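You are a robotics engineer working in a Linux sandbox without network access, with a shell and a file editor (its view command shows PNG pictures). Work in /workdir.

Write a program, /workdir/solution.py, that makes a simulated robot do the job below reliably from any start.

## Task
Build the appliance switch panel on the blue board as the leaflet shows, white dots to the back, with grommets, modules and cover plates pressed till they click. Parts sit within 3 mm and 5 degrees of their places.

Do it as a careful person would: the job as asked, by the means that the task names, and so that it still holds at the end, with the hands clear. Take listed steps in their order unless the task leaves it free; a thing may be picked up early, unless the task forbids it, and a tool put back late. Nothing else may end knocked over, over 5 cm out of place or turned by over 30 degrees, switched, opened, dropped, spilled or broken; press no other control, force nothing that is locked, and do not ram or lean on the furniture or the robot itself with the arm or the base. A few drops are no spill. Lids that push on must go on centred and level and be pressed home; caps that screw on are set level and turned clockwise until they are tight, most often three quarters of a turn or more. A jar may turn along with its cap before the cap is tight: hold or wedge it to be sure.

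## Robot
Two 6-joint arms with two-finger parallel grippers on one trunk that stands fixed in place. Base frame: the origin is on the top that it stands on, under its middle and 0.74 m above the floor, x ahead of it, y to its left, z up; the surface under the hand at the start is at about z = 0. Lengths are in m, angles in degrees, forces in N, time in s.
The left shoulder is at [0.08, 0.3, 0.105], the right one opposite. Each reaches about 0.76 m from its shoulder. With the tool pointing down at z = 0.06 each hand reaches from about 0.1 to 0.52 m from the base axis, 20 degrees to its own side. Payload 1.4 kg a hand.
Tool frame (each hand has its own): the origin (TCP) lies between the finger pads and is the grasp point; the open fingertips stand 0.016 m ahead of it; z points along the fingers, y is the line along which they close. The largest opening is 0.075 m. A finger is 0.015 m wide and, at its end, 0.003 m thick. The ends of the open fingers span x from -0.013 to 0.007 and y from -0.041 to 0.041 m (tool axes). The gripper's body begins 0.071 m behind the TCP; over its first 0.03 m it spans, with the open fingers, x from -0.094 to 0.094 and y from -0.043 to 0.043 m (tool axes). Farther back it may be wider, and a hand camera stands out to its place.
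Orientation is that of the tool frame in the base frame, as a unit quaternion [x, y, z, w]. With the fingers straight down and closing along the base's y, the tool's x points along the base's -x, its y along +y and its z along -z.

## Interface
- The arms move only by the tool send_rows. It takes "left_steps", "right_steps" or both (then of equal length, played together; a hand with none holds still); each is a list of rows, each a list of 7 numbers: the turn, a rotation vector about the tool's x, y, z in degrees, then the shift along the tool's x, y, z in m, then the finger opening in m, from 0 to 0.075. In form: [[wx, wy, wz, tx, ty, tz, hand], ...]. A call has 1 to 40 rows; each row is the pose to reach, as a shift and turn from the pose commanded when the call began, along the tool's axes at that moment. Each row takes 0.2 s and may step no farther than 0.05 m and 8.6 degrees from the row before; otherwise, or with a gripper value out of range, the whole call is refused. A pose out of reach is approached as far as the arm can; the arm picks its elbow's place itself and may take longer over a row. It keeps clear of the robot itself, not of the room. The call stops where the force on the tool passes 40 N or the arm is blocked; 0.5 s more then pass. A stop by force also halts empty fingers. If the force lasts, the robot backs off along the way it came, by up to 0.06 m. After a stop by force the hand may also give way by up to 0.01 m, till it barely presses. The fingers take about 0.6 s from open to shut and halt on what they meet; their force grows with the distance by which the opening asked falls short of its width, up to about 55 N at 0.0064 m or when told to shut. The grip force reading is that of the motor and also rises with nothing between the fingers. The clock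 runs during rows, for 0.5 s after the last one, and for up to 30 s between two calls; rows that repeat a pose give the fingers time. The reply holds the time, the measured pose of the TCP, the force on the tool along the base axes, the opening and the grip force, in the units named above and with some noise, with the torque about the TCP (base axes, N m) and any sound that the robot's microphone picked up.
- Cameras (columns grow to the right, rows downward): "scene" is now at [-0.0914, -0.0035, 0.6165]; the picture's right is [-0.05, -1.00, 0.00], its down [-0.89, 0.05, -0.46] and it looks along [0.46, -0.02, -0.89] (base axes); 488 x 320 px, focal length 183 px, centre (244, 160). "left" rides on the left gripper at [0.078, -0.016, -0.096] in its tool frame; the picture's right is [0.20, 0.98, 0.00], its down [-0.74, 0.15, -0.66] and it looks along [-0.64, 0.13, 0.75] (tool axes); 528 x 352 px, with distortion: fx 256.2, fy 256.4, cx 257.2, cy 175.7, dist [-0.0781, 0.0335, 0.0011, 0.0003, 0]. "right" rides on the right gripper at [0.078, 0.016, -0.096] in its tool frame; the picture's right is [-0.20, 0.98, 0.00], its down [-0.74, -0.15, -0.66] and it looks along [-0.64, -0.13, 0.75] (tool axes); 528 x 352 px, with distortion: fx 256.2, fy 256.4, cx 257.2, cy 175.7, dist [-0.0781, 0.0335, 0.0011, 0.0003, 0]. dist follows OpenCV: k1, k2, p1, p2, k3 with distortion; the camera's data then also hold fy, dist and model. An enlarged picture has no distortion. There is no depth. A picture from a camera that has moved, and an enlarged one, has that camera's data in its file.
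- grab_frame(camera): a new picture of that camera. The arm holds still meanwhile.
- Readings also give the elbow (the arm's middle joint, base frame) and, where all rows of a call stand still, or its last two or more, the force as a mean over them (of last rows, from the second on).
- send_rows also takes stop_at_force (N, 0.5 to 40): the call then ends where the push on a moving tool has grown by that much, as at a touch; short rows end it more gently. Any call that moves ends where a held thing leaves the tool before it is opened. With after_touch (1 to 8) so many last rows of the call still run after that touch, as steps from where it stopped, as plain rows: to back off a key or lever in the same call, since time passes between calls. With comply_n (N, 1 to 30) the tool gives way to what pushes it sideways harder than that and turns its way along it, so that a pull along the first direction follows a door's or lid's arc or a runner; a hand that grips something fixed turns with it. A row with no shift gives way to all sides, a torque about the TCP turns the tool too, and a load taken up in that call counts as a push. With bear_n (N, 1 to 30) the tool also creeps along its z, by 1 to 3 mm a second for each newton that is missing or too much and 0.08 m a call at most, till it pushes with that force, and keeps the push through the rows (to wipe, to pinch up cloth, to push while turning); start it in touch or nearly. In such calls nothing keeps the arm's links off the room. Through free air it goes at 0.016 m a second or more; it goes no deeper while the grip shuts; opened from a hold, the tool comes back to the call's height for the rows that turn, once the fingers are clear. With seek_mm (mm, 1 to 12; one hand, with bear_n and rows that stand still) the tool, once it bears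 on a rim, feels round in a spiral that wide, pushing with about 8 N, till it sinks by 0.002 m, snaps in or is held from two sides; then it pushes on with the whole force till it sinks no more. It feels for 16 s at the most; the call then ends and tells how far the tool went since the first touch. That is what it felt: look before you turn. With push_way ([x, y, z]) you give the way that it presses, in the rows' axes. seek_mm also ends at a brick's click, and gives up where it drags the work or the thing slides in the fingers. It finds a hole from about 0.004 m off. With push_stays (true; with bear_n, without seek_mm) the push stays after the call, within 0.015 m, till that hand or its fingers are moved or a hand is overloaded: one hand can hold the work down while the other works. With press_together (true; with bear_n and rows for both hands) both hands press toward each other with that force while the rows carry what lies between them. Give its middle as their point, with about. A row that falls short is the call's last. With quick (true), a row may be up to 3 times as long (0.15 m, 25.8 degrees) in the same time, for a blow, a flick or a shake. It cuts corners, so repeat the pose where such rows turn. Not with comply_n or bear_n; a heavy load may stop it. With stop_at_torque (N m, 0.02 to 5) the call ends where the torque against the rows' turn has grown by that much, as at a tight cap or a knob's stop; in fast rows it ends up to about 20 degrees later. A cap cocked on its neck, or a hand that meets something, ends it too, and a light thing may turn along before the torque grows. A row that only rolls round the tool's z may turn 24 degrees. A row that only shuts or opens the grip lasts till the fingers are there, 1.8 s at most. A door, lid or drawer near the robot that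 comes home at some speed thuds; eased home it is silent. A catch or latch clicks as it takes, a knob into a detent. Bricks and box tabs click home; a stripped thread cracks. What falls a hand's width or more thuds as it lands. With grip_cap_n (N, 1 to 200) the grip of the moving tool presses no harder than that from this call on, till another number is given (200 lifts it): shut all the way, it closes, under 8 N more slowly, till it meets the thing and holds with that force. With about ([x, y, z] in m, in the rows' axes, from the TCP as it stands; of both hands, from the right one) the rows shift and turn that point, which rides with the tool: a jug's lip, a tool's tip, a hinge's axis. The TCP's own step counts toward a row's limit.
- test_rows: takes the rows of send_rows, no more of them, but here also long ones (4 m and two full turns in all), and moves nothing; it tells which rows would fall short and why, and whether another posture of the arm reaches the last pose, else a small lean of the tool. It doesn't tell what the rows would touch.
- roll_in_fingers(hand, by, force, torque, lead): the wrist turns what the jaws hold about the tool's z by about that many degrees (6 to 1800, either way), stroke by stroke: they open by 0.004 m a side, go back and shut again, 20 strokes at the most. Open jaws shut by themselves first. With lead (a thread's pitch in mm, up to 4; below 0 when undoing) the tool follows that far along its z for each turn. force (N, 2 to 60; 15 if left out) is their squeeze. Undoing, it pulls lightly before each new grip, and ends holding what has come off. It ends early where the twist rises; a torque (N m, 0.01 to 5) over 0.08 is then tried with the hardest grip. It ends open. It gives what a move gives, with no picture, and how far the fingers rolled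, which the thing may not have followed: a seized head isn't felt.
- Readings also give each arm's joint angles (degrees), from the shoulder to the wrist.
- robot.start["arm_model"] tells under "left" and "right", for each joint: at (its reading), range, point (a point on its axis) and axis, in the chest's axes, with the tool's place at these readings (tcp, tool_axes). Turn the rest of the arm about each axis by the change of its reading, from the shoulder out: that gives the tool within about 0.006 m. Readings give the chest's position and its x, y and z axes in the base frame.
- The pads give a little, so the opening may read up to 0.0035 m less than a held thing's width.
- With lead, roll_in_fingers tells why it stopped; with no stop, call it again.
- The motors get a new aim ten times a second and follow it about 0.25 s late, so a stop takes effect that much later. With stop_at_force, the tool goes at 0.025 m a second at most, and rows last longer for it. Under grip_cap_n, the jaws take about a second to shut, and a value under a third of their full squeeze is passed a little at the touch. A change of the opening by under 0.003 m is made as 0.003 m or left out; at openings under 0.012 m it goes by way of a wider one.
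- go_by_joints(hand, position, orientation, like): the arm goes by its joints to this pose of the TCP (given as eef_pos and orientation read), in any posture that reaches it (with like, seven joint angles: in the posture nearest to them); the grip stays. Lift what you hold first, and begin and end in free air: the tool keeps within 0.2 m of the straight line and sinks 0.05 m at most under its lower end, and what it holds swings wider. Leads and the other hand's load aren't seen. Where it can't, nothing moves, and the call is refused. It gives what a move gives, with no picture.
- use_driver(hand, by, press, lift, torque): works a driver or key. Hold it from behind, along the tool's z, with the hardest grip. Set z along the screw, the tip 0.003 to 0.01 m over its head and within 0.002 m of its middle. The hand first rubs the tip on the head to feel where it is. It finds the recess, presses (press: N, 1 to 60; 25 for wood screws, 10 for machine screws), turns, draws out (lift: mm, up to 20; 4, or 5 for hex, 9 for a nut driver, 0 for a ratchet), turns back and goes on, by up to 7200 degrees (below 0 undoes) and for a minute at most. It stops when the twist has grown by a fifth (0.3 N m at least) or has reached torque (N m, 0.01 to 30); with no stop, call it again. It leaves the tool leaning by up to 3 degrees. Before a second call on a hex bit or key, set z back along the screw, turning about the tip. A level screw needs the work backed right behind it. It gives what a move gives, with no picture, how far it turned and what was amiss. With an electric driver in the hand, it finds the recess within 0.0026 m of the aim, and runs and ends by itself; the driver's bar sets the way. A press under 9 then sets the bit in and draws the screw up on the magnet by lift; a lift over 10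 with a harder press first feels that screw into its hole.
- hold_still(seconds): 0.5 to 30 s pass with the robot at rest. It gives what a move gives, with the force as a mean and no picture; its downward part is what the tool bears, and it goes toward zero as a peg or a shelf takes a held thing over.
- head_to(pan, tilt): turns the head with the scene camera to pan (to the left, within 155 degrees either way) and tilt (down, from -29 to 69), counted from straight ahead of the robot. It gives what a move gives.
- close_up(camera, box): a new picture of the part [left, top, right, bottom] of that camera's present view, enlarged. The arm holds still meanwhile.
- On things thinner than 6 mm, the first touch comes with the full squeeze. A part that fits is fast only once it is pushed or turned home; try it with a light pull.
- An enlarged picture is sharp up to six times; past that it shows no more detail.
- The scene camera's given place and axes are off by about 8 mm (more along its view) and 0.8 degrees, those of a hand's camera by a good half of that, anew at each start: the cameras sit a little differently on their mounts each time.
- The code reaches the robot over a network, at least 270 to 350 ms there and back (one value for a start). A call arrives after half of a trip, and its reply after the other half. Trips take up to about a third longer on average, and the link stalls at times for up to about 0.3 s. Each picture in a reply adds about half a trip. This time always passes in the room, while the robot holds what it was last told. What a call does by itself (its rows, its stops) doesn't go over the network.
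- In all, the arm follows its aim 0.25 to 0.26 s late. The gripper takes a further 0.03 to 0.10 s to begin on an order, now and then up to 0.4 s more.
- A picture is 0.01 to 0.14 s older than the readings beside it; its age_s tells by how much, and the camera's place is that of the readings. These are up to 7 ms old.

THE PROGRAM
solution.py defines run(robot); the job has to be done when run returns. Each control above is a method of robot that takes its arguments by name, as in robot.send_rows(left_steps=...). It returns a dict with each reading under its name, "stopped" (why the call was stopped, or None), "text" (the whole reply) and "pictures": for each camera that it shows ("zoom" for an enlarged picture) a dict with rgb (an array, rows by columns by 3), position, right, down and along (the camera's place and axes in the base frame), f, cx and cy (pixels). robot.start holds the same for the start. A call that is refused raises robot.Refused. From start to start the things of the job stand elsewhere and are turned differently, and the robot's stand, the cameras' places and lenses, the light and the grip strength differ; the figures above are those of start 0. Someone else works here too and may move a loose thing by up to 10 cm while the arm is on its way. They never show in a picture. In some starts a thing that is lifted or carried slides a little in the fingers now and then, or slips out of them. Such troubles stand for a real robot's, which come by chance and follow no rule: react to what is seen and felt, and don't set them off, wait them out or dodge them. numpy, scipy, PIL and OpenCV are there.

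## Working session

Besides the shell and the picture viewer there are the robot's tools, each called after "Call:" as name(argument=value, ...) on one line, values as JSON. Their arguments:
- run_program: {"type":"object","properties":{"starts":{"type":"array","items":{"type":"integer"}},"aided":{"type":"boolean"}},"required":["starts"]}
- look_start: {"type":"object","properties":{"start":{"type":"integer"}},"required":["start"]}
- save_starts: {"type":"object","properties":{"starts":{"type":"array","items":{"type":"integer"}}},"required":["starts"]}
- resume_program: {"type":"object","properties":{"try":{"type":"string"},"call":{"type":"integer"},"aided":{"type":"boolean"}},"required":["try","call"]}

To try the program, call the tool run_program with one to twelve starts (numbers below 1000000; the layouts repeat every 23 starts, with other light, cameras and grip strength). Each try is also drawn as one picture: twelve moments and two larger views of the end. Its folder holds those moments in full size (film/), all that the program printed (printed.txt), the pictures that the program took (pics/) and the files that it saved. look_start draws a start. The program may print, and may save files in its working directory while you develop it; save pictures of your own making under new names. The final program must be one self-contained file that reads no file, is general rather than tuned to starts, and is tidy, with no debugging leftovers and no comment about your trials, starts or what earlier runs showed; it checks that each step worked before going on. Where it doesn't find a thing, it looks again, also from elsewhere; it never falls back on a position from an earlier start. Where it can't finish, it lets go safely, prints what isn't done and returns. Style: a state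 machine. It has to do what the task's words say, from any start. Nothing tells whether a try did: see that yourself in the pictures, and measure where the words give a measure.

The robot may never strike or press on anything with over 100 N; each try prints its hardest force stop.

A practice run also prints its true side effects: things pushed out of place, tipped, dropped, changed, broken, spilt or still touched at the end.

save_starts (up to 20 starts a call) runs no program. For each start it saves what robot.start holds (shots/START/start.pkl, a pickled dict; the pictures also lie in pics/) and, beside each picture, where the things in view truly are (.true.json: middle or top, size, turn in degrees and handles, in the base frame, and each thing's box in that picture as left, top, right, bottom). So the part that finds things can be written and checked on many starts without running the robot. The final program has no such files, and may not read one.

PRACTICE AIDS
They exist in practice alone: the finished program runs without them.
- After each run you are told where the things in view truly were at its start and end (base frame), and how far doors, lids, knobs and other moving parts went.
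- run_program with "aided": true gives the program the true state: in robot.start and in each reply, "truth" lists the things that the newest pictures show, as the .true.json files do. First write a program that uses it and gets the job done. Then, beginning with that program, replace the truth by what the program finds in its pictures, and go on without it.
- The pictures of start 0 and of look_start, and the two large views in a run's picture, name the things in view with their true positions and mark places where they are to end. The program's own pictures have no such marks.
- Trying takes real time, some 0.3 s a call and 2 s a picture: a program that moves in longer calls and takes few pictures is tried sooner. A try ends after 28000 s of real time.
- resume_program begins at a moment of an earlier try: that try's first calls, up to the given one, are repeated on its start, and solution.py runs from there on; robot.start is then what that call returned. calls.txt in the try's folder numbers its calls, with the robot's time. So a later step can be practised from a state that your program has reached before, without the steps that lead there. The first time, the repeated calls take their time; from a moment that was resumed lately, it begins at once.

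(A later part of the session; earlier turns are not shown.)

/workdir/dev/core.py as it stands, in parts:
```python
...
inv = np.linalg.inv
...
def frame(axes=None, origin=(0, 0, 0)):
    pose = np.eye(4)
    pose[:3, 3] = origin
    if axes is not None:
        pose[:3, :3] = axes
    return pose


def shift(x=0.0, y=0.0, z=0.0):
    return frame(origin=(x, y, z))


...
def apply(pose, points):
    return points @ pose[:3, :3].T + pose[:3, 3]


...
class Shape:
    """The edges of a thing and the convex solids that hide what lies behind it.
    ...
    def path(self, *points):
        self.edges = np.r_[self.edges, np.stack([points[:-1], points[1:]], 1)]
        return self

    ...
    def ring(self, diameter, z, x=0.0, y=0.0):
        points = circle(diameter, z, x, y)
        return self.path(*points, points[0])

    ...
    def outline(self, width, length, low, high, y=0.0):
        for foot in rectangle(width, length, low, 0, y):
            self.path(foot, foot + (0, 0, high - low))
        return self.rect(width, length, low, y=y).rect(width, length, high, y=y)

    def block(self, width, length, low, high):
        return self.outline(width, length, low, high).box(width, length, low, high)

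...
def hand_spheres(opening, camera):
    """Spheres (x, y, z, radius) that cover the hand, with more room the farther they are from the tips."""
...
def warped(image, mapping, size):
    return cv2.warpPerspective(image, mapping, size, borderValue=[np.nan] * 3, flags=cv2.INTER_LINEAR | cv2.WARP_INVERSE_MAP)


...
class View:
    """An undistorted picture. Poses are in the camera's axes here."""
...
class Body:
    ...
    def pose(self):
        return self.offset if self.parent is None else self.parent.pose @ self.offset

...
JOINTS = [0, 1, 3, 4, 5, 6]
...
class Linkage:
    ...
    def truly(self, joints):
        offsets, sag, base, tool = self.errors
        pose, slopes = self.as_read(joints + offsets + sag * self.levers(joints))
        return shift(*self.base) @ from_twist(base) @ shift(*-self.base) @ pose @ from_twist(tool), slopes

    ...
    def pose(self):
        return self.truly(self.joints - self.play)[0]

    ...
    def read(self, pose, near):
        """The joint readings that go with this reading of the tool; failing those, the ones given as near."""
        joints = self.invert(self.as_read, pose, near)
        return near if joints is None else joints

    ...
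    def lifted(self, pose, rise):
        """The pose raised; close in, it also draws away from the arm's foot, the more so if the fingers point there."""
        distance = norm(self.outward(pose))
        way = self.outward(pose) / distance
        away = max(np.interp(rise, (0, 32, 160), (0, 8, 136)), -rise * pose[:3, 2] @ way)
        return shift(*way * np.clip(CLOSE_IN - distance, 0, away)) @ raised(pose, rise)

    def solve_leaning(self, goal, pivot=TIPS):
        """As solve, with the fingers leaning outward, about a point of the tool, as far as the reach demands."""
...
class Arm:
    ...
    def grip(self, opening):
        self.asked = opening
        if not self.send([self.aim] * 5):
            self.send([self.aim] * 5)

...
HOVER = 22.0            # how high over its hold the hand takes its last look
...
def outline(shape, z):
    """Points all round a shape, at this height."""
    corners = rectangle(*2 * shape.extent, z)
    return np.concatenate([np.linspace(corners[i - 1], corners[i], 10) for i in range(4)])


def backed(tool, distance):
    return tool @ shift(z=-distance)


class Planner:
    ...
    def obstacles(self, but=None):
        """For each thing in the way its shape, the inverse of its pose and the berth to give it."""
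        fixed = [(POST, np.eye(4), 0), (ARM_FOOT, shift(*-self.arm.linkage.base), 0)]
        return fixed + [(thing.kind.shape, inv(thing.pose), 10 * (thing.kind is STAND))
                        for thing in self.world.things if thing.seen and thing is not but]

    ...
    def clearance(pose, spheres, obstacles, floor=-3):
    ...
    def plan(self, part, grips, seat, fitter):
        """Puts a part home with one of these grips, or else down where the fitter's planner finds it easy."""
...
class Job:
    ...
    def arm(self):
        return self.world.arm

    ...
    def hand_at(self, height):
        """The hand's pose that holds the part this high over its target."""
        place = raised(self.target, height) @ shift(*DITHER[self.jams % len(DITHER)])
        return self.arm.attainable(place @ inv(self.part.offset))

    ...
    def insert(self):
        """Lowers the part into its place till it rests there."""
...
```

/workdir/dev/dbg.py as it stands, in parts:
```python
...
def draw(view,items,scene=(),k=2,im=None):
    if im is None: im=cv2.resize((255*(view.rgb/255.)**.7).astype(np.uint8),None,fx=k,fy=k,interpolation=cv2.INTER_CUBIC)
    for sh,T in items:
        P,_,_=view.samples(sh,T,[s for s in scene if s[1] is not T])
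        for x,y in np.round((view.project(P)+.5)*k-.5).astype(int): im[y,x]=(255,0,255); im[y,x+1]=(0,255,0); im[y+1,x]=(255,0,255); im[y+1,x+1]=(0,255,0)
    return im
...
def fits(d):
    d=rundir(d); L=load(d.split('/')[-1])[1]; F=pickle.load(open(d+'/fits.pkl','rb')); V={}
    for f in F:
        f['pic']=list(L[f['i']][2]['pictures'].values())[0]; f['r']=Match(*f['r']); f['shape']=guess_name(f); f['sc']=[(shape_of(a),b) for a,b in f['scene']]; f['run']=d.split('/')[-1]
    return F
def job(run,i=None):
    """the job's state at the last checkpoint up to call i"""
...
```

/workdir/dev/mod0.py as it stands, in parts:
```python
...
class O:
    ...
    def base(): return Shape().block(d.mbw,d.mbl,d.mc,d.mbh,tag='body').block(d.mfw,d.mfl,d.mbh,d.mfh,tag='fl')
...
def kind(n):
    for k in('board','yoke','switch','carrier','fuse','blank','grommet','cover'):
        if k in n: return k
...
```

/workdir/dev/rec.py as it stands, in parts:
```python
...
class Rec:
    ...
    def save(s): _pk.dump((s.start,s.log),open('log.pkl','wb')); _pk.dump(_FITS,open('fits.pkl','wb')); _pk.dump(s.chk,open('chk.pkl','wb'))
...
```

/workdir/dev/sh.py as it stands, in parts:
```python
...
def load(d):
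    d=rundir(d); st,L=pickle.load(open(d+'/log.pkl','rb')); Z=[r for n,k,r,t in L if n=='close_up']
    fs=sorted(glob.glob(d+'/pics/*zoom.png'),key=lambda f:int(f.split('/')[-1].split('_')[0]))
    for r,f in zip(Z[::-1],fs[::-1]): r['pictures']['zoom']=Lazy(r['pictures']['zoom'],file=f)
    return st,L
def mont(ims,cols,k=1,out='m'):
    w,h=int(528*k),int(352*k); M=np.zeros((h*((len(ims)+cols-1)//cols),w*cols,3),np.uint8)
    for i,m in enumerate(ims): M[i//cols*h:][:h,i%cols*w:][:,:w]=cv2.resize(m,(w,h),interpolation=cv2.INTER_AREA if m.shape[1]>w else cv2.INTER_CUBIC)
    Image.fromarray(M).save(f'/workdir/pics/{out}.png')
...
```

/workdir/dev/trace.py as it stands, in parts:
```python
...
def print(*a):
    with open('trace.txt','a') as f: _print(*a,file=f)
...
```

Call:
run_program(starts=[23])

```text
start 23: the program ran to its end; ended at 100 s after 98 calls; force stops 0; side effects: none; picture: runs/031_start23/film.png
truly, at the start (base frame, m): blue mounting board middle [0.323, -0.138, 0.033], turned -93.0 degrees; grid yoke middle [0.131, 0.005, 0.004], turned -109.0 degrees; grid yoke middle [0.287, 0.116, 0.004], turned -114.0 degrees; brown fuse carrier middle [0.158, -0.27, 0.011], turned -90.0 degrees; black fuse carrier middle [0.151, -0.201, 0.011], turned -94.0 degrees; red fuse carrier middle [0.227, -0.284, 0.011], turned -89.0 degrees; brass cover plate middle [0.406, 0.078, 0.008], turned -84.0 degrees; cable grommet middle [0.5, -0.19, 0.008], turned -88.0 degrees; brass cover plate middle [0.496, 0.121, 0.008], turned -90.0 degrees; red switch module middle [0.401, -0.344, 0.019], turned -95.0 degrees; green switch module middle [0.293, -0.283, 0.019], turned -110.0 degrees; blue switch module middle [0.475, -0.418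, 0.019], turned -118.0 degrees; yellow switch module middle [0.286, -0.397, 0.019], turned -88.0 degrees; grey blank module middle [0.405, -0.278, 0.018], turned -84.0 degrees; white fuse module middle [0.336, -0.347, 0.018], turned -92.0 degrees; white fuse module middle [0.373, -0.428, 0.018], turned -101.0 degrees
truly, at the end (base frame, m): blue mounting board middle [0.323, -0.138, 0.033], turned -93.0 degrees; grid yoke middle [0.131, 0.005, 0.004], turned -109.0 degrees; grid yoke middle [0.287, 0.116, 0.004], turned -114.0 degrees; brown fuse carrier middle [0.158, -0.27, 0.011], turned -90.0 degrees; black fuse carrier middle [0.151, -0.201, 0.011], turned -94.0 degrees; red fuse carrier middle [0.227, -0.284, 0.011], turned -89.0 degrees; cable grommet middle [0.118, -0.357, 0.008], turned -76.0 degrees; brass cover plate middle [0.406, 0.078, 0.008], turned -84.0 degrees; cable grommet middle [0.5, -0.19, 0.008], turned -88.0 degrees; brass cover plate middle [0.496, 0.121, 0.008], turned -90.0 degrees; red switch module middle [0.401, -0.344, 0.019], turned -95.0 degrees; green switch module middle [0.293, -0.283, 0.019], turned -110.0 degrees; blue switch module middle [0.475, -0.418, 0.019], turned -118.0 degrees; yellow switch module middle [0.286, -0.397, 0.019], turned -88.0 degrees; grey blank module middle [0.405, -0.278, 0.018], turned -84.0 degrees; white fuse module middle [0.336, -0.347, 0.018], turned -92.0 degrees
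clear postu
near now 0 test 39 right hand would fall short: row 12 (row 12: the arm would meet the robot's body; short by 0.004 m and 0.0 degrees; no clear postu
near now 0 test 75 right hand would fall short: row 12 (row 12: the arm would meet the robot's body; short by 0.004 m and 0.0 degrees; no clear postu
SEND 0 [ 9.5 -0.6 18.7] [] [4.1, -7.1, 10.3]
far now 39 test 0 right hand would fall short: row 11, 12 (row 11: the arm would meet the robot's body; short by 0.005 m and 0.0 degrees; no clear p
far now 39 test 39 right hand would fall short: row 11, 12 (row 11: the arm would meet the robot's body; short by 0.005 m and 0.0 degrees; no clear p
far now 39 test 75 right hand would fall short: row 11, 12 (row 11: the arm would meet the robot's body; short by 0.005 m and 0.0 degrees; no clear p
near now 39 test 0 right hand would fall short: row 11, 12 (row 11: the arm would meet the robot's body; short by 0.006 m and 0.0 degrees; no clear p
near now 39 test 39 right hand would fall short: row 11, 12 (row 11: the arm would meet the robot's body; short by 0.006 m and 0.0 degrees; no clear p
near now 39 test 75 right hand would fall short: row 11, 12 (row 11: the arm would meet the robot's body; short by 0.006 m and 0.0 degrees; no clear p
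SEND 39 [ 0.5  0.2 26.3] ["h, approached as far as the arm can: row 1 (row 1: the arm would meet the robot's body; short by 0.003 m and 0.0 degrees)"] [-0.4, -1.0, 0.7]
far now 75 test 0 right hand would fall short: row 3, 4, 5, 6, 7, 8, 9, 10, 11, 12 (row 3: the arm would meet the robot's body; short by 0.007 m and
far now 75 test 39 right hand would fall short: row 3, 4, 5, 6, 7, 8, 9, 10, 11, 12 (row 3: the arm would meet the robot's body; short by 0.007 m and
far now 75 test 75 right hand would fall short: row 3, 4, 5, 6, 7, 8, 9, 10, 11, 12 (row 3: the arm would meet the robot's body; short by 0.007 m and
near now 75 test 0 right hand would fall short: row 3, 4, 5, 6, 7, 8, 9, 10, 11, 12 (row 3: the arm would meet the robot's body; short by 0.005 m and
near now 75 test 39 right hand would fall short: row 3, 4, 5, 6, 7, 8, 9, 10, 11, 12 (row 3: the arm would meet the robot's body; short by 0.005 m and
near now 75 test 75 right hand would fall short: row 3, 4, 5, 6, 7, 8, 9, 10, 11, 12 (row 3: the arm would meet the robot's body; short by 0.005 m and
SEND 75 [ -0.6   0.5 -10.7] ["h, approached as far as the arm can: row 1 (row 1: the arm would meet the robot's body; short by 0.005 m and 0.0 degrees)"] [0.8, -0.1, -0.3]
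```

```bash
cd /workdir; grep -E "SEND|near.*test 0" runs/031_start23/printed.txt | sed -e "s/right hand would fall short//; s/the arm would meet the robot's body/BODY/" | cut -c1-170
```

```text
near now 0 test 0 every row is in reach
SEND 0 [-0.5 -0.8 28.3] [] [-0.9, 0.1, 0.3]
near now 39 test 0 : row 6, 7, 8, 9, 10, 11, 12 (row 6: BODY; short by 0.007 m and 0.0 degr
SEND 39 [-0.2 -1.8  3.9] ["h, approached as far as the arm can: row 1 (row 1: BODY; short by 0.005 m and 0.0 degrees)"] [-0.6, -0.1, 0.4]
near now 75 test 0 : row 3, 4, 5, 6, 7, 8, 9, 10, 11, 12 (row 3: BODY; short by 0.008 m and
SEND 75 [ -0.7   1.7 -12. ] ["h, approached as far as the arm can: row 1 (row 1: BODY; short by 0.005 m and 0.0 degrees)"] [-0.7, -0.3, 0.2]
near now 0 test 0 : row 12 (row 12: BODY; short by 0.004 m and 0.0 degrees; no clear postu
SEND 0 [ 9.5 -0.6 18.7] [] [4.1, -7.1, 10.3]
near now 39 test 0 : row 11, 12 (row 11: BODY; short by 0.006 m and 0.0 degrees; no clear p
SEND 39 [ 0.5  0.2 26.3] ["h, approached as far as the arm can: row 1 (row 1: BODY; short by 0.003 m and 0.0 degrees)"] [-0.4, -1.0, 0.7]
near now 75 test 0 : row 3, 4, 5, 6, 7, 8, 9, 10, 11, 12 (row 3: BODY; short by 0.005 m and
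SEND 75 [ -0.6   0.5 -10.7] ["h, approached as far as the arm can: row 1 (row 1: BODY; short by 0.005 m and 0.0 degrees)"] [0.8, -0.1, -0.3]
```

```bash
cd /workdir/dev; export OMP_NUM_THREADS=1; cat > /tmp/a.py <<'E'
import sys; sys.path.insert(0,'/workdir/dev')
from dbg import *
F=fits('030:23'); st,L=load('030_start23'); J=job('030:23',571); lk=J.arm.linkage; ims=[]
def rd(r): return frame(Rotation.from_quat(r['right_orientation']).as_matrix(),1e3*np.array(r['right_eef_pos']))
last=None
for i,(n,k,r,tag) in enumerate(L[:571]):
    if n=='send_rows' and 'right_steps' in k: last=r
    if n=='close_up' and i>529 and k['box']==[0,0,528,352]:
        lk.joints=lk.read(rd(last),np.radians(last['right_joint angles'])[JOINTS]); v=View(r['pictures']['zoom'])
        sh=Shape().block(90,90,0,12).ring(84,12).ring(84,130).ring(84,60)
        ims.append(draw(v,[(sh,inv(J.arm.camera.pose)@shift(*lk.base))]))
mont(ims[:6],3,1.2)
E
python3 /tmp/a.py; python3 brief.py 030:3 279 9999 | sed -E 's/<L[0-9]+ 0.00> //g; s/<L[0-9]+ [^>]*> //g' | cut -c1-600; python3 brief.py 027:3 | head -8 | cut -c1-250;  python3 sh.py 030:15 5 .65 905:945 
```

```text
 279:sea 279:hun <HUNT: the steel yoke is not to be found> 443:rec 444:sea 444:hun <HUNT: the steel yoke is not to be found> 606:rec 607:sea 607:hun <HUNT: the steel yoke is not to be found> 773:rec 773:giv 773:let 773:fin
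 0:pre 2:sea
51 black grommet at [ 290. -497. -0.] c(o25 x0.3 z-0.8 r0) 67:ali... 72:ins (0.3 0.3 0.8) SNAP F26
88 black grommet at [ 399. -276. -0.] c(o24 x0.3 z-0.7 r0) 105:ali... 116:ins (-0.3 0.5 0.8) SNAP F29 135:fin
135 steel yoke at [256. 83. 0.] <DROP steel yoke [ 368. -125. 110.] None>
213 steel yoke at [ 96. -18. -0.] side -90 <DROP steel yoke [288. -63. 86.] None>
291 green switch at [ 316. -269. 0.] <DROP green switch [ 362. -182. 99.] None>
370 red switch at [ 472. -336. 0.] side 180 <DROP red switch [ 389. -110. 88.] None>
452 brass cover at [390. 81. -0.] lean 11 <DROP brass cover [ 369. -132. 95.] None>
21
```

View /workdir/pics/m.png

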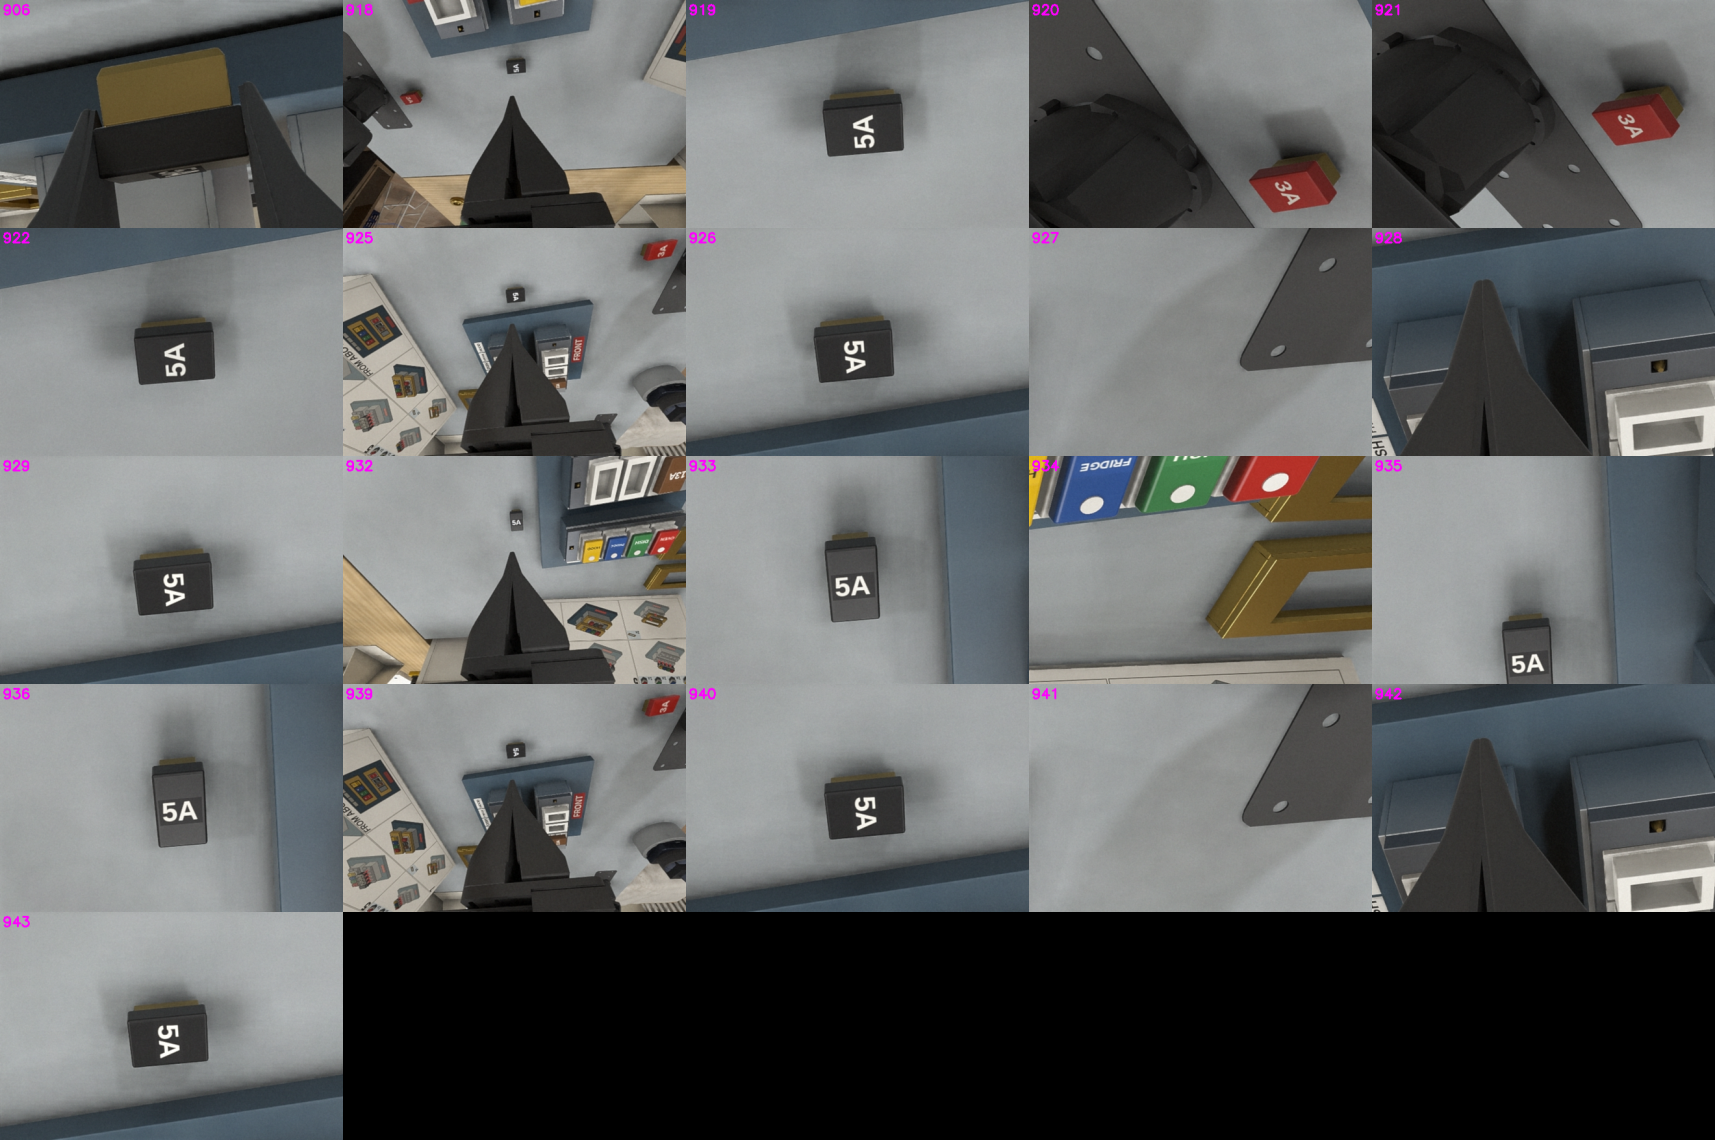

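```bash
cd /workdir/dev; export OMP_NUM_THREADS=1; cat > /tmp/a.py <<'E'
import sys; sys.path.insert(0,'/workdir/dev')
from dbg import *
import core
def why(J,goal,op,load):
    P=J.planner; arm=J.arm; lk=arm.linkage
    sp=hand_spheres(op,arm.camera.offset)
    if load is not None:
        rim=apply(load.offset,np.r_[outline(load.kind.shape,0),outline(load.kind.shape,load.kind.top)]); sp=np.r_[sp,np.c_[rim,np.zeros(len(rim))]]
    ob=P.obstacles(load); R=np.arange(0,161,32)
    ups=[lk.solve_leaning(lk.lifted(arm.hand.pose,r)) for r in R]; dn=[lk.solve_leaning(lk.lifted(goal,r)) for r in R]
    for n,l in(('up',ups),('down',dn)):
        for r,j in zip(R,l): print(n,r,None if j is None else (np.degrees(j).round(),lk.truly(j)[0][:3,3].round(),[round(P.clearance(lk.truly(j)[0],sp,o,floor=f)) for o,f in((ob[:1],-999),(ob[1:2],-999),(ob[2:],-999),([],30))]))
    u=[j for j in ups if j is not None][-1]; d=[j for j in dn if j is not None][-1]
    print([[round(P.clearance(lk.truly(j)[0],sp,o,floor=f)) for o,f in((ob[:1],-999),(ob[2:],-999),([],30))] for j in np.linspace(u,d,9)])
J=job('030:3',238); print(J.part,J.part.pose[:3,3]); a=J.arm
why(J,a.linkage.lifted(backed(J.part.pose@J.plan.grip.hold,HOVER),20),J.plan.grip.opening,None)
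J=job('030:15',1276); why(J,J.hand_at(15),J.arm.opening,J.part)
st,L=load('030_start15')
for i in range(906,915):
    n,k,r,tag=L[i]
    if n=='send_rows': print(i,tag,len(k['right_steps']),k['right_steps'][-1][-1],np.array(r['right_eef_pos'])*1e3,np.array(r['right_joint angles'])[JOINTS],r['right_contact_force'])
E
python3 /tmp/a.py; cat > /tmp/b.py <<'E'
import sys; sys.path.insert(0,'/workdir/dev')
from dbg import *
st,L=load('030_start15'); J=job('030:15',915); lk=J.arm.linkage; ims=[]
def rd(r): return frame(Rotation.from_quat(r['right_orientation']).as_matrix(),1e3*np.array(r['right_eef_pos']))
last=None
for i,(n,k,r,tag) in enumerate(L[:1070]):
    if n=='send_rows' and 'right_steps' in k: last=r
    if n=='close_up' and i>915 and k['box']==[0,0,528,352]:
        lk.joints=lk.read(rd(last),np.radians(last['right_joint angles'])[JOINTS]); v=View(r['pictures']['zoom'])
        H=v.lens@(inv(J.arm.camera.pose)@shift(lk.base[0]+150,lk.base[1]+150,3)@np.array([[0,-.5,0,0],[-.5,0,0,0],[0,0,1,0],[0,0,0,1]]))[:3,[0,1,3]]
        im=np.nan_to_num(warped(v.rgb.astype(np.float32),H,(600,600)))
        if (im.sum(2)>0).mean()>.55:
            im=(255*(im/255)**.6).astype(np.uint8); im[::100]=(255,0,0); im[:,::100]=(255,0,0); ims.append(im)
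from PIL import Image
Image.fromarray(np.hstack(ims[::max(1,len(ims)//3)][:3])).save('/workdir/pics/m.png'); print(len(ims))
E
python3 /tmp/b.py
```

```text
steel yoke [ 92.07 -15.4    0.06]
up 0 (array([ 42.,   9., 101.,  68.,  90., -54.]), array([ 288., -130.,   95.]), [1078, 1078, 23, 49])
up 32 (array([ 42.,   9.,  95.,  75.,  90., -54.]), array([ 288., -130.,  127.]), [1110, 1110, 49, 81])
up 64 (array([ 42.,   9.,  87.,  82.,  90., -54.]), array([ 288., -130.,  159.]), [1142, 1142, 77, 113])
up 96 (array([ 43.,   5.,  84.,  83.,  90., -54.]), array([ 287., -131.,  191.]), [1173, 1173, 107, 144])
up 128 (array([ 43.,   0.,  82.,  83.,  91., -53.]), array([ 285., -132.,  223.]), [1203, 1203, 137, 174])
up 160 (array([ 44.,  -4.,  79.,  83.,  92., -53.]), array([ 284., -133.,  255.]), [1232, 1232, 167, 203])
down 0 (array([73., 17., 99., 61., 89., 87.]), array([110.,  44.,  61.]), [42, 1044, 37, 15])
down 32 (array([73., 16., 94., 68., 89., 87.]), array([110.,  44.,  93.]), [42, 1076, 69, 47])
down 64 (array([73., 16., 87., 76., 89., 87.]), array([110.,  44., 125.]), [42, 1108, 101, 79])
down 96 (array([73., 16., 79., 83., 89., 87.]), array([110.,  44., 157.]), [42, 1140, 133, 111])
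down 128 (array([73., 11., 78., 83., 88., 86.]), array([110.,  42., 189.]), [14, 1170, 163, 141])
down 160 (array([72.,  6., 78., 81., 87., 86.]), array([110.,  40., 221.]), [-1, 1200, 193, 171])
[[1232, 167, 203], [1225, 160, 196], [1220, 154, 191], [1216, 150, 187], [1210, 145, 181], [24, 160, 178], [-21, 187, 175], [-32, 195, 173], [-1, 193, 171]]
up 0 (array([ 16.,  42.,  71.,  66.,  54., -92.]), array([ 472., -114.,   26.]), [1005, 1005, 2, -24])
up 32 (array([ 16.,  41.,  65.,  72.,  54., -92.]), array([ 472., -114.,   58.]), [1037, 1037, 20, 8])
up 64 (array([ 16.,  41.,  58.,  80.,  54., -92.]), array([ 472., -114.,   90.]), [1069, 1069, 43, 40])
up 96 (array([ 16.,  40.,  53.,  84.,  54., -92.]), array([ 472., -114.,  122.]), [1100, 1100, 50, 71])
up 128 (array([ 16.,  37.,  52.,  85.,  53., -92.]), array([ 471., -115.,  154.]), [1129, 1129, 70, 100])
up 160 (array([ 15.,  30.,  57.,  80.,  52., -93.]), array([ 469., -115.,  186.]), [1158, 1158, 96, 129])
down 0 (array([ 11.,  34., 100.,  83., 161., -54.]), array([ 390., -402.,  137.]), [1014, 1014, 21, -15])
down 32 None
down 64 None
down 96 None
down 128 None
down 160 None
[[1158, 96, 129], [1110, 48, 81], [1053, 32, 24], [1006, -10, -23], [977, -3, -52], [967, 22, -62], [974, 30, -55], [992, 30, -37], [1014, 21, -15]]
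907 set_down 4 0.0 [ 334.  -282.6   27.9] [ -14.1   11.7  119.    62.8   46.9 -111.3] [1.0, -0.5, 0.4]
908 set_down 3 0.0 [ 332.5 -281.5   27.2] [ -14.1   11.9  119.2   63.    46.7 -111.5] [0.5, 1.1, -0.4]
909 set_down 3 0.0 [ 332.9 -280.5   27.1] [ -13.8   11.8  119.3   62.5   46.7 -110.6] [0.3, -1.6, -1.0]
910 set_down 3 0.0 [ 333.5 -280.5   23.9] [ -13.8   11.8  120.    61.4   46.7 -111. ] [-0.9, 0.1, 0.6]
911 set_down 3 0.0 [ 333.9 -280.3   22.3] [ -13.7   12.3  119.8   61.4   46.7 -111.2] [-1.0, 1.1, 1.6]
912 set_down 3 0.0 [ 334.2 -280.8   22.5] [ -13.9   12.3  119.8   61.4   46.7 -111.3] [-0.9, 1.0, 0.9]
913 set_down 5 0.040299999999999996 [ 334.1 -280.8   22.6] [ -13.9   12.3  119.8   61.4   46.7 -111.2] [-0.7, -0.4, 0.5]
914 recover 3 0.040299999999999996 [ 334.1 -280.8   22.6] [ -13.9   12.3  119.9   61.4   46.7 -111.2] [0.5, 0.2, -0.5]
9
```

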